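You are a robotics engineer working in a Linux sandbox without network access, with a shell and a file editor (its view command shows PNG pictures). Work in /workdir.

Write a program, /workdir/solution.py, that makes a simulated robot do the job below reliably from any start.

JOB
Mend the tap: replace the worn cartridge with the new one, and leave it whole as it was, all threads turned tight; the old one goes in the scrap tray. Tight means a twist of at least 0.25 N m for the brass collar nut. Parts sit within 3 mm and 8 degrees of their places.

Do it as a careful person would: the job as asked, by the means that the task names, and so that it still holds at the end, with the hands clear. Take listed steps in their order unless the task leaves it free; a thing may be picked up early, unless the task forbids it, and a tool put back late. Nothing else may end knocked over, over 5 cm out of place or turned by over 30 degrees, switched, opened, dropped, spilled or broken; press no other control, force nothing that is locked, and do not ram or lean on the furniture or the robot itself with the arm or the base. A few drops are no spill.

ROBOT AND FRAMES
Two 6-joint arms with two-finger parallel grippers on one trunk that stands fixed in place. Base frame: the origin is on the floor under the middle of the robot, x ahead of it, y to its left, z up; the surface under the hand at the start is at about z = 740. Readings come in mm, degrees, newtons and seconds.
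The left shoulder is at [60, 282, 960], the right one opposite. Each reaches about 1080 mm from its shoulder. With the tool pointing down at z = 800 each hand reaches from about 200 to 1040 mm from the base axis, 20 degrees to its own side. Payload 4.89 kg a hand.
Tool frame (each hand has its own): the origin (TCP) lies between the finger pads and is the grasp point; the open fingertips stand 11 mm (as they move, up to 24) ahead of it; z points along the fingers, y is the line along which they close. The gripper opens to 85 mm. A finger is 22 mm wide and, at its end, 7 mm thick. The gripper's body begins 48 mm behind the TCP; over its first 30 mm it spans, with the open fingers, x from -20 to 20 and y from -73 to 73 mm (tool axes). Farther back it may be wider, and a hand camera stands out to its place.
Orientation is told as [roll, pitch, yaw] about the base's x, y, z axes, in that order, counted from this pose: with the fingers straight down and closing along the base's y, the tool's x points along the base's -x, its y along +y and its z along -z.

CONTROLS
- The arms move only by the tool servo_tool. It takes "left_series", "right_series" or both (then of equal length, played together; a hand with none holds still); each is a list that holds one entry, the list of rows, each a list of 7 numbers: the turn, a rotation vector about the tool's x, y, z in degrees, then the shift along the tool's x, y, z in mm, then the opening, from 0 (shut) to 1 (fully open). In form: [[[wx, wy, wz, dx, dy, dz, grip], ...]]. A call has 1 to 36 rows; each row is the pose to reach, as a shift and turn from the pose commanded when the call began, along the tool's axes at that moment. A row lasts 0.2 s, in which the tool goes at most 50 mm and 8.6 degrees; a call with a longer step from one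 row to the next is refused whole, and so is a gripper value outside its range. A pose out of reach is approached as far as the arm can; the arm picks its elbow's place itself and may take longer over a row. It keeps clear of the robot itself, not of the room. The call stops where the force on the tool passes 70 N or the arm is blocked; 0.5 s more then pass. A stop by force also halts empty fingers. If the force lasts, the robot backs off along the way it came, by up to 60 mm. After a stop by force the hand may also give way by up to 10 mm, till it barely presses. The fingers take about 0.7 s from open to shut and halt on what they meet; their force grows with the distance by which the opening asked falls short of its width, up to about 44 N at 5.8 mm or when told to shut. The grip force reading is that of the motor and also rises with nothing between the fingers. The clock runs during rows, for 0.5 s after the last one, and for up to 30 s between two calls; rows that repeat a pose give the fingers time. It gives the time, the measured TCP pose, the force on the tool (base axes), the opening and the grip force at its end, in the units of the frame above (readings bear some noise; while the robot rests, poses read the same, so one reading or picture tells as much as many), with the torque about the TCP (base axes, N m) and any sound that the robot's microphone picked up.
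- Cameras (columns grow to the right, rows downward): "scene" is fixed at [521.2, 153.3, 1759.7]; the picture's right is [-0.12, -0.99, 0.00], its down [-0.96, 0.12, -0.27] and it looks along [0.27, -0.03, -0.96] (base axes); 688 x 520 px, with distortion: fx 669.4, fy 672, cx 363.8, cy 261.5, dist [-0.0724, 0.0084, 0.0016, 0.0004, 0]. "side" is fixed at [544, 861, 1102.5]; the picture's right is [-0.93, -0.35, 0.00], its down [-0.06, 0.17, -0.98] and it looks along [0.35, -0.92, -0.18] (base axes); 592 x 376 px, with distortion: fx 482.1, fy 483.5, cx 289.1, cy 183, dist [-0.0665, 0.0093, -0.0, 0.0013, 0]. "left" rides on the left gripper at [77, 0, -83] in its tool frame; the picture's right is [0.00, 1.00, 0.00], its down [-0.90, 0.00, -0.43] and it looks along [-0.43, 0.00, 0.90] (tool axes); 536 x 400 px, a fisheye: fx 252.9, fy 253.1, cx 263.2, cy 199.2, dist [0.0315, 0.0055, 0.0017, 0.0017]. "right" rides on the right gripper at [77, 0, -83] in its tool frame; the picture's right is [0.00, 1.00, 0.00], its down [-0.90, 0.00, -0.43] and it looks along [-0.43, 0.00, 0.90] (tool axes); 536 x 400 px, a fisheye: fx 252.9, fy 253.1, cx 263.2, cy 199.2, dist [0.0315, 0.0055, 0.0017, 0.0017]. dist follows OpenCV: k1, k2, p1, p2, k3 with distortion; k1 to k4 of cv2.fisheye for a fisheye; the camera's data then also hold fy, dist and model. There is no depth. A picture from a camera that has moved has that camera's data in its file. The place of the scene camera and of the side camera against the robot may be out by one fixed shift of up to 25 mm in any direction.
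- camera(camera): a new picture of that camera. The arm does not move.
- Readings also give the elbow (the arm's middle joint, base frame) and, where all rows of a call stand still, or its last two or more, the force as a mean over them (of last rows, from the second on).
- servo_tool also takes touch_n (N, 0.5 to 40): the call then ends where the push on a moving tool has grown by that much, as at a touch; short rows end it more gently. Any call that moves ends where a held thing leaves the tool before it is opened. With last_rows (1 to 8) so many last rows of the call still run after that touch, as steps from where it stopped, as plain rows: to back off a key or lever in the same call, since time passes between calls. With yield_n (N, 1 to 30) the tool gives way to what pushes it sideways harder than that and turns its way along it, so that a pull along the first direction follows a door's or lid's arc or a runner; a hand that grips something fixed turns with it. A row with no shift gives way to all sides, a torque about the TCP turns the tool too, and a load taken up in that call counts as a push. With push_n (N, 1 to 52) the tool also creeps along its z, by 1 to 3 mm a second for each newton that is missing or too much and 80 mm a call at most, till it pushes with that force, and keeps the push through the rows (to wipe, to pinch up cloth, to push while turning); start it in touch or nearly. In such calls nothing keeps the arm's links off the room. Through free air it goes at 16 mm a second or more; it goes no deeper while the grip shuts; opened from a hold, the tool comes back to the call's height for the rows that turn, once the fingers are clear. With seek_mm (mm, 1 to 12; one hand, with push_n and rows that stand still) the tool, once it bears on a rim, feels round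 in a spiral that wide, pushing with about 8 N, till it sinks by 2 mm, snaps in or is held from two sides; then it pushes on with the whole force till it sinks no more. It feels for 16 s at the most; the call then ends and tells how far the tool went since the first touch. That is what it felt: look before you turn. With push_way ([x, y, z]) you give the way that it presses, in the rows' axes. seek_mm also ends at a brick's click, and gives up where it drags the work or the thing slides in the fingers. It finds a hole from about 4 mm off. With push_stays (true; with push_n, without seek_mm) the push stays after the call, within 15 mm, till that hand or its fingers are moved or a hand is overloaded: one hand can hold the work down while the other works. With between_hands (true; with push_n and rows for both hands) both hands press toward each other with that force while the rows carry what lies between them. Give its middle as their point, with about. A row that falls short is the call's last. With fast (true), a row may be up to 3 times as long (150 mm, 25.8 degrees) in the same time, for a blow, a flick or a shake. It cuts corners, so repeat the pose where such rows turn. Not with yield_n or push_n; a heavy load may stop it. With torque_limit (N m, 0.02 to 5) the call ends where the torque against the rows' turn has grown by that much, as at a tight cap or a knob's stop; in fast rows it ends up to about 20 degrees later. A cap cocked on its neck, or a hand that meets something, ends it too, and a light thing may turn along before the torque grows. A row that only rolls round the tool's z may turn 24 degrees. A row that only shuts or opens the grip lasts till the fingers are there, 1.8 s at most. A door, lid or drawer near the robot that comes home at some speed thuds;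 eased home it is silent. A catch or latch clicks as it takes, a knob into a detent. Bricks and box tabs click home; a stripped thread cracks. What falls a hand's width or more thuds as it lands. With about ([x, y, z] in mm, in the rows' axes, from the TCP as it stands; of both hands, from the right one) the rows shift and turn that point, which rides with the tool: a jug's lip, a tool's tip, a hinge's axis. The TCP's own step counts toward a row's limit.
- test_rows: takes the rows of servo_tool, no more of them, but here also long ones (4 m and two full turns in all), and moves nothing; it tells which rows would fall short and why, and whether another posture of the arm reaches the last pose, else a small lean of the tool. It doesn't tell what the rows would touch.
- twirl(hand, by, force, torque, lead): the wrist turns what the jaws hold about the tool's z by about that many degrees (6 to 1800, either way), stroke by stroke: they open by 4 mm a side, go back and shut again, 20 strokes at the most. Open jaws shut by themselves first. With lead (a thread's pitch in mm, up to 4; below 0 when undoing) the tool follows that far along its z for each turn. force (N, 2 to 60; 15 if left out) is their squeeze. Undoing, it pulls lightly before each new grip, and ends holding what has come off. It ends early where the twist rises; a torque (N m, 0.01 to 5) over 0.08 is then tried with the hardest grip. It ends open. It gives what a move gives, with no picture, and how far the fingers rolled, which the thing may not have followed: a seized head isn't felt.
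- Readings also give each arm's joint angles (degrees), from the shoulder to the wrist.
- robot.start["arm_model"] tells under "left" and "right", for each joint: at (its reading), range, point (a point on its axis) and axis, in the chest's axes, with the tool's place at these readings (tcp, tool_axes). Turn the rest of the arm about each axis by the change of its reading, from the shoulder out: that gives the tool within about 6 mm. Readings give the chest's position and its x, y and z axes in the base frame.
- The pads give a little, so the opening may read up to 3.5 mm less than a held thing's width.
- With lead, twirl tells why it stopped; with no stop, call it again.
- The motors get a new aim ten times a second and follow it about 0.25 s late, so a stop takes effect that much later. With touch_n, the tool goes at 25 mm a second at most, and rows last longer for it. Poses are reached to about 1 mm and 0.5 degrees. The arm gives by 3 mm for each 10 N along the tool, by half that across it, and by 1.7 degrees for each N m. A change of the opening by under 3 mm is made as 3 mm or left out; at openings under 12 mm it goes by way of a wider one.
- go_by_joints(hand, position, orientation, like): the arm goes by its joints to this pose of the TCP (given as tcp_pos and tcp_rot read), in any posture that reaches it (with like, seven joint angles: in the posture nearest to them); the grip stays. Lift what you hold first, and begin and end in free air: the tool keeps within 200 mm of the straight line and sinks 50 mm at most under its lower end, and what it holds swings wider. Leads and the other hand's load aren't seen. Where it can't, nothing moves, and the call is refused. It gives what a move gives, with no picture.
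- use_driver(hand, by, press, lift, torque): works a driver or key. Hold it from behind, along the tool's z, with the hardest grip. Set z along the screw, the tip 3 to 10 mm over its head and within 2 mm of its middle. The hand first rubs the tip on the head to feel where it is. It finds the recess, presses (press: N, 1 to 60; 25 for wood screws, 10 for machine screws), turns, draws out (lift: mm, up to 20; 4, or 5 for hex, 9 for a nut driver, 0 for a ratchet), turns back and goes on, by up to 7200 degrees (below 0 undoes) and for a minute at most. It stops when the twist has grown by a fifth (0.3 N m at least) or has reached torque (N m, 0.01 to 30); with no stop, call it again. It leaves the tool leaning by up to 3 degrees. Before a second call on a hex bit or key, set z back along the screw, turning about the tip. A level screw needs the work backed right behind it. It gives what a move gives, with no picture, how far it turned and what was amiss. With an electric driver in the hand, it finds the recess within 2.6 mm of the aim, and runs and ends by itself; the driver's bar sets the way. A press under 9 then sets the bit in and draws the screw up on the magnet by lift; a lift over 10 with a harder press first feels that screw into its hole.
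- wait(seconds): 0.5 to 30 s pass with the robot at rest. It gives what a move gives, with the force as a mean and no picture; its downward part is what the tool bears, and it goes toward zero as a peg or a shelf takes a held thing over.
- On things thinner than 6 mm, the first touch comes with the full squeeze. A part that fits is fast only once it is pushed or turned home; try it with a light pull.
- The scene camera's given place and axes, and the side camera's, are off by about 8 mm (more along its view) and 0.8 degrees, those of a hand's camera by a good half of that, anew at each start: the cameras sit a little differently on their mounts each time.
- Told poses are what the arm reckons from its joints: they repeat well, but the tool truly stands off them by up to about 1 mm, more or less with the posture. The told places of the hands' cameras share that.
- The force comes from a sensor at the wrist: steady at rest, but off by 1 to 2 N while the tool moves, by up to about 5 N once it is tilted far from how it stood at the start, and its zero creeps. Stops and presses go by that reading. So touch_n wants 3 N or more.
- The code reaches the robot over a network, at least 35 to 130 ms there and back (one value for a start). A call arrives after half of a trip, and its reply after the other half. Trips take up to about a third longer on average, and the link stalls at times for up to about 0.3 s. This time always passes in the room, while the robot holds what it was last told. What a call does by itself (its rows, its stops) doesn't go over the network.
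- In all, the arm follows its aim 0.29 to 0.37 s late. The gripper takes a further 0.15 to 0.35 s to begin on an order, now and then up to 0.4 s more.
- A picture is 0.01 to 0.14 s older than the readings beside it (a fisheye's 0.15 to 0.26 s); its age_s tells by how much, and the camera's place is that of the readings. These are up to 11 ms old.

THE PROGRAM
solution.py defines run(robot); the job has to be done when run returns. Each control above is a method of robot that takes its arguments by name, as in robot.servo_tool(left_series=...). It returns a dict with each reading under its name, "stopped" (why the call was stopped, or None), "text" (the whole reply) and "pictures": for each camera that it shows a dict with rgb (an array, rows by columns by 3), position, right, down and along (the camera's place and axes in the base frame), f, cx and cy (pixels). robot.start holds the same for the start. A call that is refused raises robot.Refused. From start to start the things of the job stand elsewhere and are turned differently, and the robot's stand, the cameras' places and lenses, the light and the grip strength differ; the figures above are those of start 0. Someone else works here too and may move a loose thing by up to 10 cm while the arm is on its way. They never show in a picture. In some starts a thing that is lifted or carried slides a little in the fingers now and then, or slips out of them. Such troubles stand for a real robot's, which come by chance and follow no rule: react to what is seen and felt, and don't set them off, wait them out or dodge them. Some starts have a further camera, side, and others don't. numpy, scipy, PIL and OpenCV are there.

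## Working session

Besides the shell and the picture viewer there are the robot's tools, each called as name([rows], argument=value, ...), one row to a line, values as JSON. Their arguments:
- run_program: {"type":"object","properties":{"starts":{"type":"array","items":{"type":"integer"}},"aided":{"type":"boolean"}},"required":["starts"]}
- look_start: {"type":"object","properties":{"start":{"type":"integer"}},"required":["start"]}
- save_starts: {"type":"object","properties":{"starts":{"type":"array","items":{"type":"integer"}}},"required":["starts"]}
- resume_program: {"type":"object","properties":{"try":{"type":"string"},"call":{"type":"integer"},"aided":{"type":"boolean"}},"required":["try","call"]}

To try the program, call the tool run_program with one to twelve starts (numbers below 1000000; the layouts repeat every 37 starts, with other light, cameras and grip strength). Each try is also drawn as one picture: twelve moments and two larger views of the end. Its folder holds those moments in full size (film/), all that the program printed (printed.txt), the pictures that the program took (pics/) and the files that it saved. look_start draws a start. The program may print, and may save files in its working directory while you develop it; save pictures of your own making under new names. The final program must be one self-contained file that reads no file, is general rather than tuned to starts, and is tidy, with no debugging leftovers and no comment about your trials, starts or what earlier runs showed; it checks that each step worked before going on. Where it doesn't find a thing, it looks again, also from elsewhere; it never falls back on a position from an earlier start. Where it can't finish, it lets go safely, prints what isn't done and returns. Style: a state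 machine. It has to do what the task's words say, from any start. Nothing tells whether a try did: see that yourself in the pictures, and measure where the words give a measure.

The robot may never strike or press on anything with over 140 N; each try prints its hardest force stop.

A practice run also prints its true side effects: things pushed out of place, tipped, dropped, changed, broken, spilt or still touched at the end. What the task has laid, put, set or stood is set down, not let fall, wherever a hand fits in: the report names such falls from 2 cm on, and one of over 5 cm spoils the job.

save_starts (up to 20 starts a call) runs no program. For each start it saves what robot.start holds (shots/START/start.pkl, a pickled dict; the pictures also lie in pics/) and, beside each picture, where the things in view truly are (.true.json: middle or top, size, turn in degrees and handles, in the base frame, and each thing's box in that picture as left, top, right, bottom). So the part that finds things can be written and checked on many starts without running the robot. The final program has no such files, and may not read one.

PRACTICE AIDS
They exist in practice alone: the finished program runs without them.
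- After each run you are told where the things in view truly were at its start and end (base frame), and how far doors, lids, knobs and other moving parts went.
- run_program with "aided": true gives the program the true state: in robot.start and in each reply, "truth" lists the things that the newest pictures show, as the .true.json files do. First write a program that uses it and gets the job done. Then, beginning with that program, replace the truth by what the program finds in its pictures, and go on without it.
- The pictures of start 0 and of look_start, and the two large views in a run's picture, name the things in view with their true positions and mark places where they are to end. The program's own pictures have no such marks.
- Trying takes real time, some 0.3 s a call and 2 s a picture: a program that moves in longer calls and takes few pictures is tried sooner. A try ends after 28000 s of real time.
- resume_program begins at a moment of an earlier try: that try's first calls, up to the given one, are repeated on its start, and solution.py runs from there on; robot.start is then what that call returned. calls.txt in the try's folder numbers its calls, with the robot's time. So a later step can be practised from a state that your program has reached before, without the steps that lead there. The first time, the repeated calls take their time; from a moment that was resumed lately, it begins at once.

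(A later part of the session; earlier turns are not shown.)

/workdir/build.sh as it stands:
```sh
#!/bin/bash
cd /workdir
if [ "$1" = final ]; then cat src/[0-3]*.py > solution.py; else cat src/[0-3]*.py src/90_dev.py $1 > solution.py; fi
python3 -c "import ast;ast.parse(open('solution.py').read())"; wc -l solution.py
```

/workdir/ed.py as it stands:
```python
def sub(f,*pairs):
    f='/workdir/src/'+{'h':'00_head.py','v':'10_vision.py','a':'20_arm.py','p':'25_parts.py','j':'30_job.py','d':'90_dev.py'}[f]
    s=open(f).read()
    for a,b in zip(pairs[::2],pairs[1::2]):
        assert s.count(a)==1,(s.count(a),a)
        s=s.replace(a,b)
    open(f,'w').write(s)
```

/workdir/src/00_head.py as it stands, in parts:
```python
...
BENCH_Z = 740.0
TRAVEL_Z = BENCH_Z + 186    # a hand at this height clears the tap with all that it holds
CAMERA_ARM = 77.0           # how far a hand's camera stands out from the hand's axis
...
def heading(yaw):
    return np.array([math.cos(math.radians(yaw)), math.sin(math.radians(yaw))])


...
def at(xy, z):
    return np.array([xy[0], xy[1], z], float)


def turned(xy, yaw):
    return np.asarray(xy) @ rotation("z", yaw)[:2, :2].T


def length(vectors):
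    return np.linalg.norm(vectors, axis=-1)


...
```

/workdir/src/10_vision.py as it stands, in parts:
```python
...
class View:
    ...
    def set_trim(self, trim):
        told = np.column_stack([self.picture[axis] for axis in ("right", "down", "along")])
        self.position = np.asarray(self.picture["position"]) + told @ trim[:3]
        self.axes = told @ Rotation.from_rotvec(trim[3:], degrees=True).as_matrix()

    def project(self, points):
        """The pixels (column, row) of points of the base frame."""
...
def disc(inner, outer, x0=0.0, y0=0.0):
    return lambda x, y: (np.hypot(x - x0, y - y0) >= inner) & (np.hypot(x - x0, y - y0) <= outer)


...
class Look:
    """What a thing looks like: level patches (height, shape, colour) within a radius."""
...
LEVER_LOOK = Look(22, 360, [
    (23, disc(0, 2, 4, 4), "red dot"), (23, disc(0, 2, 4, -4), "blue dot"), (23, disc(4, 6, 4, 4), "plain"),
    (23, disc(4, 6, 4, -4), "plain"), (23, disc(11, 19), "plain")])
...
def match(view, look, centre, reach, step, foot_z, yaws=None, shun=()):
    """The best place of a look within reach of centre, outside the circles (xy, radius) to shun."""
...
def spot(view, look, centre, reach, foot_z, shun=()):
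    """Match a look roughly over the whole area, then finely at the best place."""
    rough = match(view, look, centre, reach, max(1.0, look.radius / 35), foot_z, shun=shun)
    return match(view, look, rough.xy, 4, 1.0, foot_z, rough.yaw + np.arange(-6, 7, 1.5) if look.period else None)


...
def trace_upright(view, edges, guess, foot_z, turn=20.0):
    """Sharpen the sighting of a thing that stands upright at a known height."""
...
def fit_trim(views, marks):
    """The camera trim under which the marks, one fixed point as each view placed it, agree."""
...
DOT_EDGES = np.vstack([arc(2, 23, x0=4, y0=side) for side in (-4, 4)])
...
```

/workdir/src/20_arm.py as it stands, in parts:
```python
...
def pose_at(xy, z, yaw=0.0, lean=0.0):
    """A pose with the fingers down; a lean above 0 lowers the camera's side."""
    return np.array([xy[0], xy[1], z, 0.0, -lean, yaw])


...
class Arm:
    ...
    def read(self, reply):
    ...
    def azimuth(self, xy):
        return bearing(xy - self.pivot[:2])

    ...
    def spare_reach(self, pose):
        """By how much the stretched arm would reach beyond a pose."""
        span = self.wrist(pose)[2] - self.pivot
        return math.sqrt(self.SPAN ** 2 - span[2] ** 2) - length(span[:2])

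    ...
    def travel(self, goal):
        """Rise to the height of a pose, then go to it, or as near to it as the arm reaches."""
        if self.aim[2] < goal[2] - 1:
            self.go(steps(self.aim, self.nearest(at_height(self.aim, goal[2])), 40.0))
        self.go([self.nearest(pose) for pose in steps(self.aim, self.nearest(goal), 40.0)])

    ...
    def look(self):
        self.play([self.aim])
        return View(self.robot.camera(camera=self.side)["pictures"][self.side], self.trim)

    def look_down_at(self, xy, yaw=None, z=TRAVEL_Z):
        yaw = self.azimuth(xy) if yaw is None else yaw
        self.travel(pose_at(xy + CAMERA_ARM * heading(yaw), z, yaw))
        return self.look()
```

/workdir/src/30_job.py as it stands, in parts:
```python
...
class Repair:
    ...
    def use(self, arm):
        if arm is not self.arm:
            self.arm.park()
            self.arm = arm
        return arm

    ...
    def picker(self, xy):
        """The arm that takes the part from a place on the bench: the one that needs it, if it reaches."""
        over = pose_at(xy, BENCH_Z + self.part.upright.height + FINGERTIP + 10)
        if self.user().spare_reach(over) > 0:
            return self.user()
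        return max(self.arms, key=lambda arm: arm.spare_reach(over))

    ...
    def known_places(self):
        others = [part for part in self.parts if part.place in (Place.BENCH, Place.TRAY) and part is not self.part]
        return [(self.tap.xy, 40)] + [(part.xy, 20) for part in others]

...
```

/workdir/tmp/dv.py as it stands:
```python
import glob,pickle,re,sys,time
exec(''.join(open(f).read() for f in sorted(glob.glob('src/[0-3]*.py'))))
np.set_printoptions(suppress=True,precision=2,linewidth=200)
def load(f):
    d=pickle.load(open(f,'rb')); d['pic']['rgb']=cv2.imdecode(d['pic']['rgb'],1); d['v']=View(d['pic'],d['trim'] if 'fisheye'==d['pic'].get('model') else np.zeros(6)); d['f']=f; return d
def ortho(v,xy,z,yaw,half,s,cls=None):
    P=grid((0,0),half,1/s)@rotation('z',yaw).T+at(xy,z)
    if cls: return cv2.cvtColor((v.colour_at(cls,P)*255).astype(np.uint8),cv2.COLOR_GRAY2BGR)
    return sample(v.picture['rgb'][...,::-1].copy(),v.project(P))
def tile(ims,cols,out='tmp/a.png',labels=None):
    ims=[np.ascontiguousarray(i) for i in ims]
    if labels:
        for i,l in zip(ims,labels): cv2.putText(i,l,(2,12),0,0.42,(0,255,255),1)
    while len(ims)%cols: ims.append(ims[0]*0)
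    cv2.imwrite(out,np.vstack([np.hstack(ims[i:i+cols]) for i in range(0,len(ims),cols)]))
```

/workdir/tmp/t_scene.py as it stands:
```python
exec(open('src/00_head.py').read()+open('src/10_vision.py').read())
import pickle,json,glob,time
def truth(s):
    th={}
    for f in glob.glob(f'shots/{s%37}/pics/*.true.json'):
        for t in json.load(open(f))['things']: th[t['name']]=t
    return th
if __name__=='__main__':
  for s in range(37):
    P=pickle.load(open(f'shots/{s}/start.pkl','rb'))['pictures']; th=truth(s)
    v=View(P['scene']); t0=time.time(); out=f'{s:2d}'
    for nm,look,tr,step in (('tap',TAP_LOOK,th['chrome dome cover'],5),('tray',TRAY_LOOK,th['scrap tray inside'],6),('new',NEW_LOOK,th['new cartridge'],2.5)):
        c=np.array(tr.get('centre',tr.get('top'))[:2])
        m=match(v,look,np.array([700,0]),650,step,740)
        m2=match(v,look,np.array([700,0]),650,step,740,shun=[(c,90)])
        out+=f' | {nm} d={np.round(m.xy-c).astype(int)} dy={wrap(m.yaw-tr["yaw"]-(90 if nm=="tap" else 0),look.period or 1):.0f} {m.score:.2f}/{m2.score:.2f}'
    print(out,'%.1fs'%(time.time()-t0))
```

View /workdir/tmp/a.png

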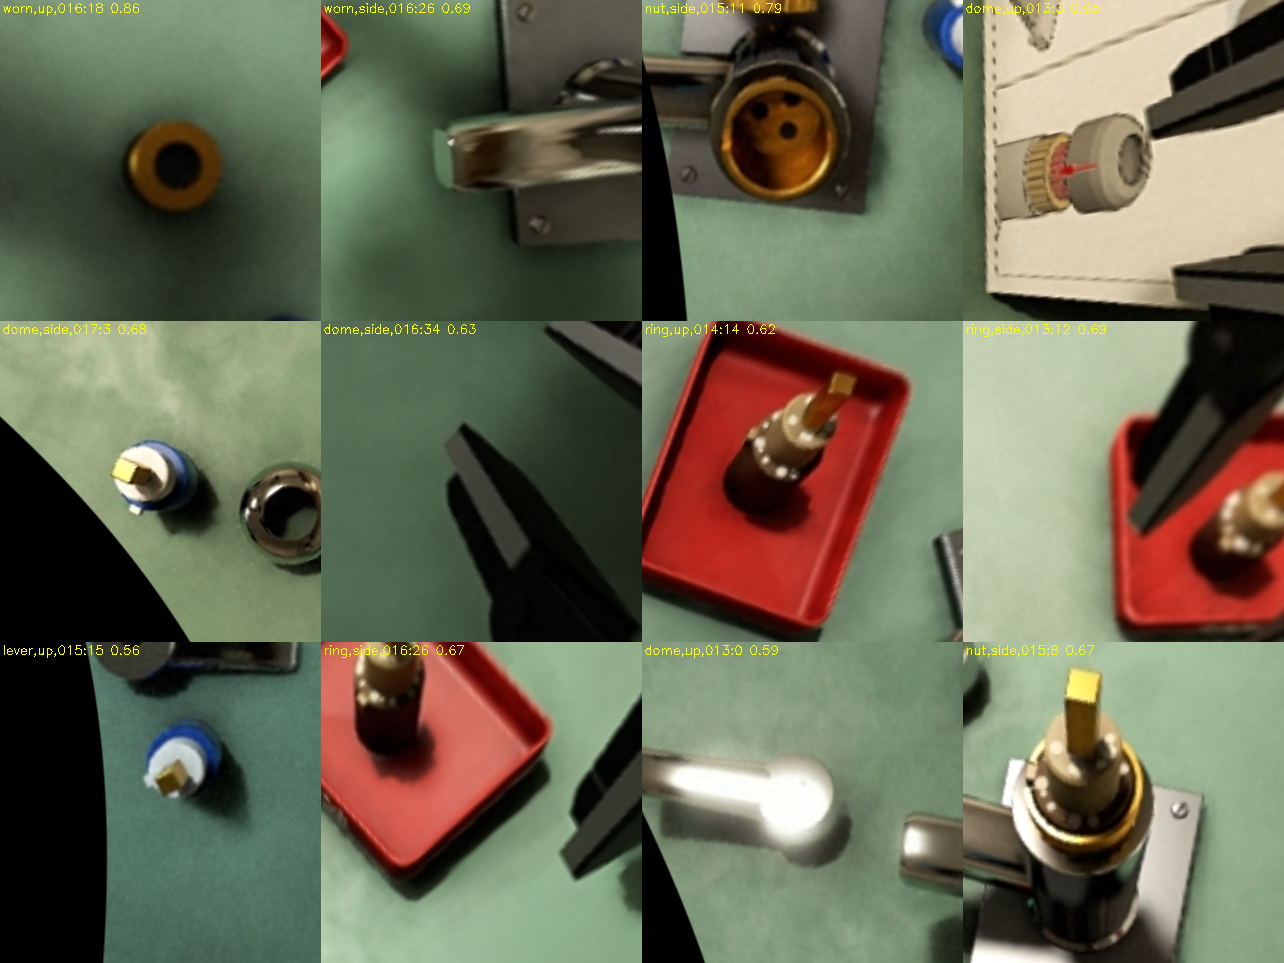

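```bash
cd /workdir && python3 - <<'E'
from ed import sub
sub('j','''        hub = match(views[0], LEVER_LOOK, tap.xy, 25, 0.7, foot_z, [tap.yaw])
        views.append(arm.look_down_at(hub.xy, tap.yaw))
        for turn in (-100, 100, 0):
            arm.travel(pose_at(hub.xy, TRAVEL_Z, tap.yaw + turn))
            views.append(arm.look())
        hubs = [match(view, LEVER_LOOK, hub.xy, 30, 0.5, foot_z, [tap.yaw]) for view in views]
        dots = [trace_upright(view, DOT_EDGES, seen, foot_z) for view, seen in zip(views, hubs)]
        marks = [at(seen.xy + 4 * heading(seen.yaw), foot_z + self.lever.upright.height) for seen in dots]
        trim, mark, worst = fit_trim(views, marks)
        if min(seen.score for seen in hubs[1:]) < 0.3 or worst > 2.0:
''','''        views.append(arm.look_down_at(tap.xy, tap.yaw))
        for turn in (-50, -100, 100, 50, 0):
            arm.travel(pose_at(tap.xy, TRAVEL_Z, tap.yaw + turn))
            views.append(arm.look())
        marks = {}
        for view in views:
            hub = match(view, LEVER_LOOK, tap.xy, 35, 0.5, foot_z, [tap.yaw])
            if hub.score > 0.65:
                hub = trace_upright(view, DOT_EDGES, hub, foot_z)
                marks[view] = at(hub.xy + 4 * heading(hub.yaw), foot_z + self.lever.upright.height)
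        trim, mark, worst = fit_trim(marks) if len(marks) > 3 else (None, None, math.inf)
        if worst > 2.0:
''','''        arm.trim, tap.xy = trim, mark - 4 * heading(tap.yaw)
''','''        views[0].set_trim(trim)
        arm.trim, tap.xy = trim, mark - 4 * heading(tap.yaw)
''',
'''        marks = [at(spot(view, part.lie.look, part.xy, 30, BENCH_Z).xy, BENCH_Z + part.lie.height / 2) for view in views]
        arm.trim, part.xy, _ = fit_trim(views, marks)
''','''        z = BENCH_Z + part.lie.height / 2
        marks = {view: at(spot(view, part.lie.look, part.xy, 30, BENCH_Z).xy, z) for view in views}
        arm.trim, part.xy, _ = fit_trim(marks)
''',
'''            if best[0].score > 0.62:
                break
        seen, part.lie, view = best
        if seen.score < 0.5:
''','''            as_left = best[1] is part.upright and length(best[0].xy - part.xy) < 30
            if best[0].score > (0.6 if as_left else 0.8):
                break
        seen, part.lie, view = best
        if seen.score < 0.55:
''',
'''        for _ in range(3):
            arm = self.use(self.picker(xy))
            far = arm.spare_reach(pose_at(xy, TRAVEL_Z)) < CAMERA_ARM
            view = arm.look_down_at(xy, arm.azimuth(xy) + 130 * far)
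            seen, lie = max(((spot(view, lie.look, xy, 140, BENCH_Z, self.known_places()), lie)
                             for lie in self.part.lies), key=lambda found: found[0].score)
            if seen.score < 0.45 or length(seen.xy - xy) < 20:
                break
            xy = seen.xy
        return seen, lie, view
''','''        found = None
        for _ in range(3):
            arm = self.use(self.picker(xy))
            far = arm.spare_reach(pose_at(xy, TRAVEL_Z)) < CAMERA_ARM
            view = arm.look_down_at(xy, arm.azimuth(xy) + 130 * far)
            sightings = {lie: spot(view, lie.look, xy, 140, BENCH_Z, self.known_places()) for lie in self.part.lies}
            sightings[self.part.upright].score += UPRIGHT_FAVOUR
            lie, seen = max(sightings.items(), key=lambda item: item[1].score)
            if found and found[0].score > 0.85 and seen.score < 0.6:
                break
            found = seen, lie, view
            if seen.score < 0.5 or length(seen.xy - xy) < 20:
                break
            xy = seen.xy
        return found
''',
'''PATIENCE = 40 ''','''UPRIGHT_FAVOUR = 0.08       # how much better another lie has to match before it is believed
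PATIENCE = 40 ''')
sub('v','''def fit_trim(views, marks):
    """The camera trim under which the marks, one fixed point as each view placed it, agree."""
    pixels = [view.project(mark) for view, mark in zip(views, marks)]

    def misses(values):
        for view in views:
            view.set_trim(values[:6])
        seen = [view.project(at(values[6:], marks[0][2])) for view in views]
''','''def fit_trim(marks):
    """The camera trim under which the marks, one fixed point as each view placed it, agree.

    Gives the trim, the point and the worst miss in pixels.
    """
    pixels = [view.project(mark) for view, mark in marks.items()]
    middle = np.mean(list(marks.values()), axis=0)

    def misses(values):
        for view in marks:
            view.set_trim(values[:6])
        seen = [view.project(at(values[6:], middle[2])) for view in marks]
''','np.r_[np.zeros(6), np.mean(marks, axis=0)[:2]]','np.r_[np.zeros(6), middle[:2]]',
'WORN_LOOK = Look(24, 0, [(40, disc(0, 16), "brown"), (68, disc(0, 4), "brass"), (34, disc(0, 17.5), "outline")])',
'''WORN_LOOK = Look(24, 0, [
    (40, disc(0, 16), "brown"), (51, disc(6, 11), "grey"), (68, disc(0, 4), "brass"), (34, disc(0, 17.5), "outline")])''')
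E
python3 tmp/tl.py worn; python3 tmp/t_scene.py
```

```text
worn true up as up 12 min (0.73, '013:1') med 0.78 max (0.82, '014:14')
worn true up as side 12 min (0.27, '014:36') med 0.31 max (0.4, '014:5')
worn true side as up 3 min (0.52, '015:13') med 0.53 max (0.54, '015:8')
worn true side as side 3 min (0.79, '015:8') med 0.81 max (0.81, '015:13')
worn   false up [(0.49, '015:11', (96, -36)), (0.45, '016:18', (-172, -230)), (0.45, '015:13', (-1, -164))]
worn   false side [(0.69, '016:26', (-85, 12)), (0.62, '015:11', (4, 38)), (0.61, '013:1', (-93, 21))]
 0 | tap d=[  5 -24] dy=0 0.80/0.56 | tray d=[ -4 -39] dy=-2 0.96/0.78 | new d=[ -8 -27] dy=0 0.79/0.49 4.7s
 1 | tap d=[-12   0] dy=0 0.77/0.59 | tray d=[-14  -4] dy=2 0.97/0.68 | new d=[-16  -5] dy=0 0.72/0.54 4.6s
 2 | tap d=[  4 -16] dy=-4 0.84/0.59 | tray d=[  0 -18] dy=-2 0.99/0.69 | new d=[ -3 -14] dy=0 0.79/0.50 4.6s
 3 | tap d=[  4 -12] dy=1 0.80/0.43 | tray d=[  5 -13] dy=0 0.99/0.70 | new d=[  2 -14] dy=0 0.76/0.52 4.6s
 4 | tap d=[8 7] dy=0 0.82/0.58 | tray d=[3 4] dy=1 0.98/0.69 | new d=[2 6] dy=0 0.73/0.42 4.6s
 5 | tap d=[15 41] dy=2 0.86/0.43 | tray d=[14 33] dy=3 0.97/0.72 | new d=[11 32] dy=0 0.84/0.53 4.6s
 6 | tap d=[20 17] dy=-4 0.82/0.57 | tray d=[16 21] dy=-1 0.99/0.73 | new d=[12 22] dy=0 0.77/0.55 4.6s
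 7 | tap d=[-5  0] dy=-0 0.87/0.44 | tray d=[-7 -6] dy=1 1.00/0.66 | new d=[-8 -4] dy=0 0.70/0.46 4.6s
 8 | tap d=[12 -5] dy=4 0.77/0.43 | tray d=[ 23 -27] dy=85 0.93/0.73 | new d=[  9 -12] dy=0 0.82/0.56 4.7s
 9 | tap d=[ 4 -1] dy=1 0.79/0.59 | tray d=[-4 -4] dy=-2 0.97/0.67 | new d=[-4 -4] dy=0 0.75/0.53 4.7s
10 | tap d=[-1 18] dy=0 0.85/0.45 | tray d=[-1 11] dy=-2 0.88/0.62 | new d=[-8 11] dy=0 0.66/0.47 4.7s
11 | tap d=[ 4 21] dy=2 0.81/0.58 | tray d=[-2 14] dy=0 0.99/0.68 | new d=[-3 18] dy=0 0.81/0.52 4.7s
12 | tap d=[-1  3] dy=2 0.80/0.42 | tray d=[-4 -4] dy=2 0.95/0.66 | new d=[-6  2] dy=0 0.57/0.48 4.8s
13 | tap d=[ 27 -13] dy=2 0.79/0.58 | tray d=[ 18 -25] dy=-3 0.92/0.72 | new d=[ 16 -16] dy=0 0.77/0.50 4.7s
14 | tap d=[ 13 -23] dy=-1 0.82/0.72 | tray d=[ 13 -23] dy=2 0.99/0.75 | new d=[ 11 -20] dy=0 0.78/0.50 4.9s
15 | tap d=[15  1] dy=2 0.81/0.55 | tray d=[11 -2] dy=2 0.99/0.68 | new d=[10 -4] dy=0 0.83/0.48 4.9s
16 | tap d=[8 1] dy=0 0.76/0.48 | tray d=[ 4 -8] dy=-1 1.00/0.68 | new d=[ 4 -8] dy=0 0.81/0.52 4.8s
17 | tap d=[-9  8] dy=-2 0.77/0.44 | tray d=[-7  7] dy=0 0.98/0.70 | new d=[-10   8] dy=0 0.58/0.52 4.8s
18 | tap d=[ -2 -26] dy=2 0.85/0.63 | tray d=[  0 -26] dy=3 0.98/0.76 | new d=[ -4 -28] dy=0 0.77/0.52 4.6s
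19 | tap d=[28 15] dy=1 0.74/0.37 | tray d=[25 10] dy=0 0.97/0.75 | new d=[14 10] dy=0 0.70/0.47 4.6s
20 | tap d=[7 2] dy=-2 0.85/0.40 | tray d=[1 0] dy=-1 0.88/0.63 | new d=[6 6] dy=0 0.81/0.50 4.7s
21 | tap d=[15  7] dy=0 0.81/0.43 | tray d=[12  2] dy=2 0.99/0.66 | new d=[6 4] dy=0 0.80/0.52 4.7s
22 | tap d=[21  4] dy=2 0.87/0.58 | tray d=[20  4] dy=3 0.99/0.71 | new d=[16  6] dy=0 0.78/0.52 4.8s
23 | tap d=[14 -7] dy=-2 0.79/0.66 | tray d=[21 -4] dy=1 0.98/0.68 | new d=[14 -4] dy=0 0.78/0.51 4.8s
24 | tap d=[-6  5] dy=0 0.81/0.57 | tray d=[-8  1] dy=-2 0.99/0.67 | new d=[-10   1] dy=0 0.72/0.53 4.7s
25 | tap d=[ 6 -7] dy=4 0.81/0.40 | tray d=[-1 -9] dy=-3 0.95/0.67 | new d=[ -1 -10] dy=0 0.69/0.48 4.7s
26 | tap d=[  9 -10] dy=-4 0.87/0.77 | tray d=[ 1 -6] dy=-3 0.96/0.66 | new d=[ 3 -6] dy=0 0.69/0.48 4.7s
27 | tap d=[12 -5] dy=2 0.81/0.60 | tray d=[ 18 -13] dy=2 0.98/0.71 | new d=[  2 -11] dy=0 0.81/0.52 4.6s
28 | tap d=[15 11] dy=-2 0.81/0.42 | tray d=[15 11] dy=-4 0.98/0.69 | new d=[12  9] dy=0 0.78/0.54 4.7s
29 | tap d=[16  0] dy=174 0.77/0.47 | tray d=[ 6 -2] dy=0 0.98/0.68 | new d=[10  0] dy=0 0.80/0.53 4.4s
30 | tap d=[ 18 -18] dy=-4 0.76/0.56 | tray d=[ 14 -16] dy=0 0.98/0.74 | new d=[  8 -12] dy=0 0.71/0.40 4.3s
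31 | tap d=[-17   4] dy=4 0.77/0.61 | tray d=[-15   7] dy=-2 0.98/0.68 | new d=[-22   4] dy=0 0.80/0.53 4.2s
32 | tap d=[ 2 10] dy=-1 0.76/0.45 | tray d=[ 0 10] dy=2 0.99/0.69 | new d=[ 2 10] dy=0 0.71/0.53 4.1s
33 | tap d=[  5 -17] dy=4 0.82/0.63 | tray d=[  5 -15] dy=0 0.99/0.67 | new d=[  0 -20] dy=0 0.62/0.46 4.5s
34 | tap d=[7 8] dy=-3 0.86/0.62 | tray d=[-2 17] dy=-2 0.99/0.71 | new d=[-6 12] dy=0 0.84/0.51 5.0s
35 | tap d=[ 7 19] dy=-0 0.80/0.53 | tray d=[ 3 18] dy=-3 0.98/0.70 | new d=[-2 18] dy=0 0.78/0.51 4.9s
36 | tap d=[-5 -6] dy=0 0.89/0.61 | tray d=[-3 -4] dy=-0 0.99/0.67 | new d=[613 166] dy=0 0.48/0.48 5.0s
```

```bash
cd /workdir && cat tmp/sc.py; python3 - <<'E'
exec(open('tmp/t_scene.py').read().split("if __name__")[0])
o=[]
for s in range(37):
    th=truth(s); t=np.array(th['chrome dome cover']['centre'][:2]); yaw=th['chrome dome cover']['yaw']+90
    n=np.array(th['new cartridge']['centre'][:2]); o.append(tuple(np.round(turned(n-t,-yaw)).astype(int).tolist()))
print(o)
E
grep -h "TRAY_LOOK" runs/017*/log.txt | head
```

```text
exec(open('tmp/dv.py').read())
ims=[];lab=[]
for r in sys.argv[1:]:
    d=load(sorted(glob.glob('runs/%s/*.pkl'%r))[0]); im=np.ascontiguousarray(d['pic']['rgb'][...,::-1])
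    for l in open('runs/%s/log.txt'%r):
        if 'bare_spot' in l:
            xy=[float(x) for x in re.findall(r'-?[\d.]+',l)]; cv2.circle(im,tuple(d['v'].project(at(xy,740)).astype(int).tolist()),8,(0,255,255),2)
    ims.append(im); lab.append(r)
tile(ims,2,labels=lab)
[(-80, -128), (-17, -174), (-140, -159), (-198, -93), (-62, -165), (107, 2), (-132, 31), (63, -222), (-182, -37), (10, -214), (-128, -188), (93, -39), (-170, -48), (0, -165), (58, -184), (-110, 88), (-31, -138), (-53, -135), (-76, -136), (-230, -164), (-23, -122), (12, -116), (-149, -225), (-19, -121), (-6, -155), (-29, -152), (75, -124), (-146, -19), (-104, -147), (-153, 17), (-214, -124), (-115, -19), (-223, -3), (-223, -152), (51, -152), (-85, -151), (-212, -133)]
      match ['TRAY_LOOK'] Sighting(xy=array([ 790., -204.]), yaw=np.float64(0.0), score=0.9476839303970337)
      match ['TRAY_LOOK'] Sighting(xy=array([ 676., -102.]), yaw=np.float64(120.0), score=0.8153730034828186)
      match ['TRAY_LOOK'] Sighting(xy=array([ 760., -228.]), yaw=np.float64(82.5), score=0.9952574968338013)
      match ['TRAY_LOOK'] Sighting(xy=array([ 640., -342.]), yaw=np.float64(105.0), score=0.9923085570335388)
```

```bash
cd /workdir && python3 - <<'E'
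exec(open('tmp/t_scene.py').read().split("if __name__")[0])
import collections
R=collections.defaultdict(list)
for s in range(37):
    th=truth(s); t=np.array(th['chrome dome cover']['centre'][:2]); yaw=th['chrome dome cover']['yaw']+90
    for n,v in th.items():
        if 'foot_top_z' in v: R[n].append((v['foot_top_z'][1],*turned(np.array(v['centre'][:2])-t,-yaw)))
for n,v in R.items():
    v=np.array(v); print(n,len(v),v.min(0).round(),v.max(0).round())
E
```

```text
new cartridge 37 [ 810. -230. -225.] [810. 107.  88.]
chrome dome cover 37 [860.   0.   0.] [860.   0.   0.]
chrome tap lever 37 [890. -32.  -1.] [890. -31.   1.]
scrap tray 17 [ 762. -227. -366.] [762.  53. -68.]
tap leaflet 1 [1005.  218.   19.] [1005.  218.   19.]
```

View /workdir/start0/pics/000_side.png

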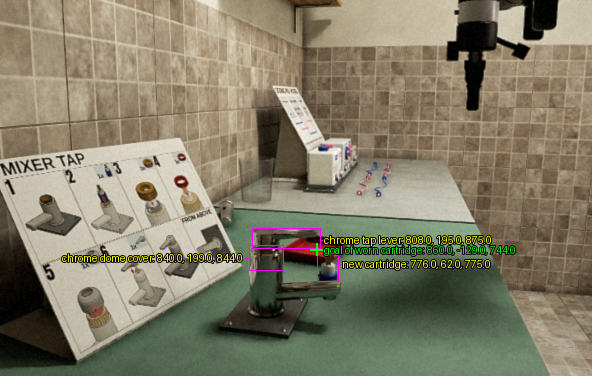

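```bash
cd /workdir && python3 - <<'E'
from ed import sub
sub('j','''        yield self.tray.xy
''','''        yield self.tray.xy
        yield from (self.tap.xy + 260 * heading(self.tap.yaw + yaw) for yaw in (-100, -140, 180, 140, 100))
''','''            far = arm.spare_reach(pose_at(xy, TRAVEL_Z)) < CAMERA_ARM
''','''            behind_tap = (xy - self.tap.xy) @ heading(self.tap.yaw)
            far = arm.spare_reach(pose_at(xy, TRAVEL_Z)) < CAMERA_ARM or behind_tap > 120
''','''            if seen.score > 0.5:
                self.tray = seen''','''            if seen.score > 0.72:
                self.tray = seen''')
E
./build.sh
```

```text
1322 solution.py
```

run_program(starts=[0,11,19,20,21,22,24,25,27,28,30,32], aided=true)

```text
start 0: the program ran to its end; ended at 720 s after 324 calls; force stops 0; side effects: none; picture: runs/018_start0/film.png
truly, at the start (base frame, mm): new cartridge middle [776.0, 62.0, 775.0], turned 113.0 degrees; chrome dome cover middle [840.0, 199.0, 844.0], turned -83.0 degrees; chrome tap lever middle [808.0, 195.0, 875.0], turned -83.0 degrees; scrap tray inside top [860.0, -129.0, 744.0], turned -95.0 degrees
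truly, at the end (base frame, mm): new cartridge middle [839.0, 198.0, 841.0], turned -82.0 degrees; chrome dome cover middle [840.0, 199.0, 844.0], turned -83.0 degrees; chrome tap lever middle [808.0, 195.0, 875.0], turned -83.0 degrees; worn cartridge middle [847.0, -122.0, 779.0], turned -125.0 degrees; scrap tray inside top [860.0, -129.0, 744.0], turned -95.0 degrees
The left arm met something on its way.
The lever slipped out of the fingers.
The tap is mended.
real 742

start 11: the program ran to its end; ended at 617 s after 276 calls; force stops 0; side effects: none; picture: runs/018_start11/film.png
truly, at the start (base frame, mm): new cartridge middle [933.0, 195.0, 775.0], turned -25.0 degrees; chrome dome cover middle [836.0, 224.0, 844.0], turned -84.0 degrees; chrome tap lever middle [805.0, 220.0, 875.0], turned -84.0 degrees; scrap tray inside top [852.0, -20.0, 744.0], turned -150.0 degrees
truly, at the end (base frame, mm): new cartridge middle [835.0, 223.0, 841.0], turned -85.0 degrees; chrome dome cover middle [836.0, 224.0, 844.0], turned -84.0 degrees; chrome tap lever middle [804.0, 221.0, 875.0], turned -84.0 degrees; worn cartridge middle [853.0, -19.0, 779.0], turned -119.0 degrees; scrap tray inside top [852.0, -20.0, 744.0], turned -150.0 degrees
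The tap is mended.
real 627

start 19: the program ran to its end; ended at 850 s after 386 calls; force stops 0; side effects: none; picture: runs/018_start19/film.png
truly, at the start (base frame, mm): new cartridge middle [644.0, 240.0, 775.0], turned 48.0 degrees; chrome dome cover middle [827.0, 455.0, 844.0], turned -76.0 degrees; chrome tap lever middle [797.0, 447.0, 875.0], turned -76.0 degrees; scrap tray inside top [879.0, 326.0, 744.0], turned 15.0 degrees
truly, at the end (base frame, mm): new cartridge middle [826.0, 455.0, 841.0], turned -75.0 degrees; chrome dome cover middle [827.0, 455.0, 844.0], turned -80.0 degrees; chrome tap lever middle [797.0, 447.0, 875.0], turned -76.0 degrees; worn cartridge middle [892.0, 449.0, 760.0], turned 51.0 degrees; scrap tray inside top [879.0, 326.0, 744.0], turned 15.0 degrees
The worn cartridge slipped out of the fingers.
The collar nut slipped out of the fingers.
The collar nut slipped out of the fingers.
The collar nut slipped out of the fingers.
The left arm met something on its way.
The tap is mended.
real 822

start 20: the program ran to its end; ended at 8703 s after 3361 calls; force stops 0; side effects: none; picture: runs/018_start20/film.png
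truly, at the start (base frame, mm): new cartridge middle [854.0, 224.0, 775.0], turned -48.0 degrees; chrome dome cover middle [858.0, 348.0, 844.0], turned -81.0 degrees; chrome tap lever middle [827.0, 343.0, 875.0], turned -81.0 degrees; scrap tray inside top [879.0, 54.0, 744.0], turned -74.0 degrees
truly, at the end (base frame, mm): new cartridge middle [857.0, 348.0, 841.0], turned -83.0 degrees; red stop ring middle [858.0, 348.0, 849.0], turned -81.0 degrees; chrome dome cover middle [859.0, 348.0, 844.0], turned -81.0 degrees; chrome tap lever middle [805.0, 368.0, 758.0], turned -65.0 degrees; worn cartridge middle [877.0, 52.0, 779.0], turned -107.0 degrees; scrap tray inside top [879.0, 54.0, 744.0], turned -74.0 degrees
The lever slipped out of the fingers.
The left arm met something on its way.
The left arm met something on its way.
The left arm met something on its way.
The left arm met something on its way.
The left arm met something on its way.
The left arm met something on its way.
The left arm met something on its way.
The left arm met something on its way.
The left arm met something on its way.
The left arm met something on its way.
The left arm met something on its way.
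The left arm met something on its way.
The left arm met something on its way.
The left arm met something on its way.
The left arm met something on its way.
The left arm met something on its way.
The left arm met something on its way.
The left arm met something on its way.
The left arm met something on its way.
The left arm met something on its way.
The left arm met something on its way.
The left arm met something on its way.
The left arm met something on its way.
The left arm met something on its way.
The left arm met something on its way.
The left arm met something on its way.
The left arm met something on its way.
The left arm met something on its way.
The left arm met something on its way.
The left arm met something on its way.
The left arm met something on its way.
The left arm met something on its way.
The left arm met something on its way.
The left arm met something on its way.
The left arm met something on its way.
The left arm met something on its way.
The left arm met something on its way.
The left arm met something on its way.
The left arm met something on its way.
The left arm met something on its way.
Cannot go on: the lever will not go on the tap.
Not done: lever to be put on the tap.
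real 9167

start 21: the program ran to its end; ended at 637 s after 269 calls; force stops 0; side effects: none; picture: runs/018_start21/film.png
truly, at the start (base frame, mm): new cartridge middle [816.0, -49.0, 775.0], turned -12.0 degrees; chrome dome cover middle [820.0, 68.0, 844.0], turned -98.0 degrees; chrome tap lever middle [788.0, 72.0, 875.0], turned -98.0 degrees; scrap tray inside top [700.0, -164.0, 744.0], turned 96.0 degrees; scrap tray middle [700.0, -164.0, 751.0], turned 96.0 degrees
truly, at the end (base frame, mm): new cartridge middle [819.0, 68.0, 841.0], turned -100.0 degrees; chrome dome cover middle [820.0, 68.0, 844.0], turned -99.0 degrees; chrome tap lever middle [789.0, 73.0, 875.0], turned -100.0 degrees; worn cartridge middle [699.0, -162.0, 779.0], turned -132.0 degrees; scrap tray inside top [700.0, -164.0, 744.0], turned 96.0 degrees
The tap is mended.
real 637

start 22: the program ran to its end; ended at 655 s after 279 calls; force stops 0; side effects: none; picture: runs/018_start22/film.png
truly, at the start (base frame, mm): new cartridge middle [617.0, -168.0, 775.0], turned -5.0 degrees; chrome dome cover middle [799.0, 31.0, 844.0], turned -99.0 degrees; chrome tap lever middle [768.0, 36.0, 875.0], turned -99.0 degrees; scrap tray inside top [806.0, -208.0, 744.0], turned -108.0 degrees; scrap tray middle [806.0, -208.0, 751.0], turned -108.0 degrees
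truly, at the end (base frame, mm): new cartridge middle [798.0, 31.0, 841.0], turned -99.0 degrees; chrome dome cover middle [799.0, 31.0, 844.0], turned -99.0 degrees; chrome tap lever middle [768.0, 36.0, 875.0], turned -100.0 degrees; worn cartridge middle [798.0, -198.0, 779.0], turned -130.0 degrees; scrap tray inside top [806.0, -208.0, 744.0], turned -108.0 degrees
The tap is mended.
real 685

start 24: the program ran to its end; ended at 636 s after 276 calls; force stops 0; side effects: none; picture: runs/018_start24/film.png
truly, at the start (base frame, mm): new cartridge middle [865.0, 179.0, 775.0], turned -83.0 degrees; chrome dome cover middle [831.0, 330.0, 844.0], turned -75.0 degrees; chrome tap lever middle [801.0, 322.0, 875.0], turned -75.0 degrees; scrap tray inside top [894.0, -1.0, 744.0], turned -95.0 degrees
truly, at the end (base frame, mm): new cartridge middle [830.0, 329.0, 841.0], turned -77.0 degrees; chrome dome cover middle [831.0, 330.0, 844.0], turned -75.0 degrees; chrome tap lever middle [801.0, 322.0, 875.0], turned -76.0 degrees; worn cartridge middle [880.0, 5.0, 779.0], turned -116.0 degrees; scrap tray inside top [894.0, -1.0, 744.0], turned -95.0 degrees
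The tap is mended.
real 656

start 25: the program ran to its end; ended at 307 s after 155 calls; force stops 0; side effects: none; picture: runs/018_start25/film.png
truly, at the start (base frame, mm): new cartridge middle [881.0, 63.0, 775.0], turned 34.0 degrees; chrome dome cover middle [899.0, 217.0, 844.0], turned -86.0 degrees; chrome tap lever middle [868.0, 214.0, 875.0], turned -86.0 degrees; scrap tray inside top [701.0, 81.0, 744.0], turned 108.0 degrees; scrap tray middle [701.0, 81.0, 751.0], turned 108.0 degrees
truly, at the end (base frame, mm): new cartridge middle [881.0, 63.0, 775.0], turned 34.0 degrees; red stop ring middle [564.0, 241.0, 744.0], turned -86.0 degrees; brass collar nut middle [659.0, -124.0, 748.0], turned 33.0 degrees; chrome dome cover middle [684.0, 286.0, 756.0], turned -86.0 degrees; chrome tap lever middle [808.0, 389.0, 754.0], turned -86.0 degrees; worn cartridge middle [573.0, -214.0, 775.0], turned -86.0 degrees; scrap tray inside top [701.0, 81.0, 744.0], turned 108.0 degrees
Cannot go on: the scrap tray is not to be found.
Not done: worn cartridge to be put in the scrap tray.
Not done: new cartridge to be put on the tap.
Not done: collar nut to be put on the tap.
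Not done: stop ring to be put on the tap.
Not done: dome cover to be put on the tap.
Not done: lever to be put on the tap.
real 323

start 27: the program ran to its end; ended at 651 s after 276 calls; force stops 0; side effects: none; picture: runs/018_start27/film.png
truly, at the start (base frame, mm): new cartridge middle [615.0, 206.0, 775.0], turned 28.0 degrees; chrome dome cover middle [758.0, 240.0, 844.0], turned -84.0 degrees; chrome tap lever middle [727.0, 237.0, 875.0], turned -84.0 degrees; scrap tray inside top [814.0, -71.0, 744.0], turned -92.0 degrees
truly, at the end (base frame, mm): new cartridge middle [757.0, 240.0, 841.0], turned -85.0 degrees; chrome dome cover middle [758.0, 240.0, 844.0], turned -84.0 degrees; chrome tap lever middle [727.0, 237.0, 875.0], turned -84.0 degrees; worn cartridge middle [813.0, -72.0, 779.0], turned -123.0 degrees; scrap tray inside top [814.0, -71.0, 744.0], turned -92.0 degrees
The tap is mended.
real 664

start 28: the program ran to its end; ended at 707 s after 319 calls; force stops 0; side effects: none; picture: runs/018_start28/film.png
truly, at the start (base frame, mm): new cartridge middle [668.0, 116.0, 775.0], turned -107.0 degrees; chrome dome cover middle [745.0, 279.0, 844.0], turned -80.0 degrees; chrome tap lever middle [714.0, 274.0, 875.0], turned -80.0 degrees; scrap tray inside top [781.0, 1.0, 744.0], turned -86.0 degrees
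truly, at the end (base frame, mm): new cartridge middle [744.0, 279.0, 841.0], turned -81.0 degrees; chrome dome cover middle [745.0, 279.0, 844.0], turned -80.0 degrees; chrome tap lever middle [714.0, 274.0, 875.0], turned -80.0 degrees; worn cartridge middle [780.0, -1.0, 779.0], turned -121.0 degrees; scrap tray inside top [781.0, 1.0, 744.0], turned -86.0 degrees
The left arm met something on its way.
The tap is mended.
real 710

start 30: the program ran to its end; ended at 299 s after 154 calls; force stops 0; side effects: none; picture: runs/018_start30/film.png
truly, at the start (base frame, mm): new cartridge middle [552.0, -5.0, 775.0], turned 47.0 degrees; chrome dome cover middle [772.0, 108.0, 844.0], turned -93.0 degrees; chrome tap lever middle [740.0, 110.0, 875.0], turned -93.0 degrees; scrap tray inside top [758.0, -92.0, 744.0], turned -83.0 degrees
truly, at the end (base frame, mm): new cartridge middle [552.0, -5.0, 775.0], turned 47.0 degrees; red stop ring middle [847.0, 278.0, 744.0], turned -94.0 degrees; brass collar nut middle [582.0, 298.0, 748.0], turned 27.0 degrees; chrome dome cover middle [711.0, 283.0, 756.0], turned -93.0 degrees; chrome tap lever middle [556.0, 110.0, 754.0], turned -93.0 degrees; worn cartridge middle [791.0, 383.0, 775.0], turned -94.0 degrees; scrap tray inside top [758.0, -92.0, 744.0], turned -83.0 degrees
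Cannot go on: the scrap tray is not to be found.
Not done: worn cartridge to be put in the scrap tray.
Not done: new cartridge to be put on the tap.
Not done: collar nut to be put on the tap.
Not done: stop ring to be put on the tap.
Not done: dome cover to be put on the tap.
Not done: lever to be put on the tap.
real 310

start 32: the program ran to its end; ended at 651 s after 269 calls; force stops 0; side effects: none; picture: runs/018_start32/film.png
truly, at the start (base frame, mm): new cartridge middle [640.0, 223.0, 775.0], turned -113.0 degrees; chrome dome cover middle [863.0, 230.0, 844.0], turned -89.0 degrees; chrome tap lever middle [832.0, 229.0, 875.0], turned -89.0 degrees; scrap tray inside top [790.0, -52.0, 744.0], turned 126.0 degrees; scrap tray middle [790.0, -52.0, 751.0], turned 126.0 degrees
truly, at the end (base frame, mm): new cartridge middle [863.0, 230.0, 841.0], turned -90.0 degrees; chrome dome cover middle [863.0, 230.0, 844.0], turned -89.0 degrees; chrome tap lever middle [832.0, 229.0, 875.0], turned -89.0 degrees; worn cartridge middle [791.0, -54.0, 779.0], turned -123.0 degrees; scrap tray inside top [790.0, -52.0, 744.0], turned 126.0 degrees
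The tap is mended.
real 666
```

```bash
cd /workdir; grep -h "TRAY_LOOK\|in_tray" runs/018_start{25,30,19,21,11}/log.txt | sed 's/np.float64//; s/Sighting//; s/array//' | cut -c1-120; for s in 0 19 28 20; do grep STATES runs/018_start$s/log.txt | cut -c1-1000; done
```

```text
      match ['TRAY_LOOK'] (xy=([700.,  72.]), yaw=(105.0), score=0.896984875202179)
      match ['TRAY_LOOK'] (xy=([715.21,  63.27]), yaw=(15.0), score=0.6448232531547546)
      match ['TRAY_LOOK'] (xy=([695.21,  78.27]), yaw=(105.0), score=0.9043593406677246)
      match ['TRAY_LOOK'] (xy=([716.21,  63.27]), yaw=(15.0), score=0.6466630697250366)
      match ['TRAY_LOOK'] (xy=([695.21,  78.27]), yaw=(105.0), score=0.904395341873169)
      match ['TRAY_LOOK'] (xy=([716.21,  63.27]), yaw=(15.0), score=0.6472772359848022)
      match ['TRAY_LOOK'] (xy=([695.21,  78.27]), yaw=(105.0), score=0.904465913772583)
      match ['TRAY_LOOK'] (xy=([ 772., -108.]), yaw=(97.5), score=0.9723737239837646)
      match ['TRAY_LOOK'] (xy=([757.39, -95.17]), yaw=(97.5), score=0.7170764207839966)
      match ['TRAY_LOOK'] (xy=([754.39, -96.17]), yaw=(97.5), score=0.9761765599250793)
      match ['TRAY_LOOK'] (xy=([757.39, -93.17]), yaw=(97.5), score=0.7168678641319275)
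      match ['TRAY_LOOK'] (xy=([754.39, -96.17]), yaw=(97.5), score=0.976363480091095)
      match ['TRAY_LOOK'] (xy=([757.39, -96.17]), yaw=(97.5), score=0.7190592288970947)
      match ['TRAY_LOOK'] (xy=([754.39, -96.17]), yaw=(97.5), score=0.9762590527534485)
      match ['TRAY_LOOK'] (xy=([904., 330.]), yaw=(15.0), score=0.974007248878479)
      match ['TRAY_LOOK'] (xy=([879.46, 327.02]), yaw=(15.0), score=0.9258261919021606)
      in_tray 0.23135532
      match ['TRAY_LOOK'] (xy=([ 712., -162.]), yaw=(97.5), score=0.9861044883728027)
      match ['TRAY_LOOK'] (xy=([ 699.31, -163.38]), yaw=(97.5), score=0.954131543636322)
      in_tray 0.0016607646
      match ['TRAY_LOOK'] (xy=([ 702.31, -163.38]), yaw=(97.5), score=0.9655099511146545)
      in_tray 0.1158695
      match ['TRAY_LOOK'] (xy=([850.,  -6.]), yaw=(30.0), score=0.9914203882217407)
      match ['TRAY_LOOK'] (xy=([854.97, -18.98]), yaw=(30.0), score=0.9719081521034241)
      in_tray 0.0064068176
      match ['TRAY_LOOK'] (xy=([854.97, -18.98]), yaw=(30.0), score=0.965512216091156)
      in_tray 0.122075535
STATES  survey gauge take_off(lever) lay_down take_off(dome) lay_down take_off(stop) lay_down take_off(collar) lay_down take_off(worn) scrap check_scrap find(new) pick_up fit check_seat find(collar) pick_up fit tighten check_seat find(stop) pick_up fit check_seat find(dome) pick_up fit check_seat find(lever) pick_up fit check_seat take_off(lever) lay_down recover find(lever) pick_up fit check_seat withdraw
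STATES  survey gauge take_off(lever) lay_down take_off(dome) lay_down take_off(stop) lay_down take_off(collar) lay_down take_off(worn) scrap recover check_scrap find(new) pick_up fit check_seat find(collar) pick_up recover find(collar) pick_up fit recover find(collar) pick_up find(collar) pick_up recover find(collar) pick_up fit tighten check_seat find(stop) pick_up fit check_seat find(dome) pick_up fit check_seat find(lever) pick_up fit check_seat take_off(lever) lay_down find(lever) pick_up fit check_seat withdraw
STATES  survey gauge take_off(lever) lay_down take_off(dome) lay_down take_off(stop) lay_down take_off(collar) lay_down take_off(worn) scrap check_scrap find(new) pick_up fit check_seat find(collar) pick_up fit tighten check_seat find(stop) pick_up fit check_seat find(dome) pick_up fit check_seat find(lever) pick_up fit check_seat take_off(lever) lay_down find(lever) pick_up fit check_seat withdraw
STATES  survey gauge take_off(lever) lay_down recover find(lever) take_off(dome) lay_down take_off(stop) lay_down take_off(collar) lay_down take_off(worn) scrap check_scrap find(new) pick_up fit check_seat find(collar) pick_up fit tighten check_seat find(stop) pick_up fit check_seat find(dome) pick_up fit check_seat find(lever) pick_up find(lever) pick_up find(lever) pick_up find(lever) pick_up find(lever) pick_up find(lever) pick_up find(lever) pick_up find(lever) pick_up find(lever) pick_up find(lever) pick_up find(lever) pick_up find(lever) pick_up find(lever) pick_up find(lever) pick_up find(lever) pick_up find(lever) pick_up find(lever) pick_up find(lever) pick_up find(lever) pick_up find(lever) pick_up find(lever) pick_up find(lever) pick_up find(lever) pick_up find(lever) pick_up find(lever) pick_up find(lever) pick_up find(lever) pick_up find(lever) pick_up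 find(lever) pick_up find(lever) pick_up find(lever) pick_up find(lever) pick_up find(lever) pick_up find(lever) pick_up fi
```

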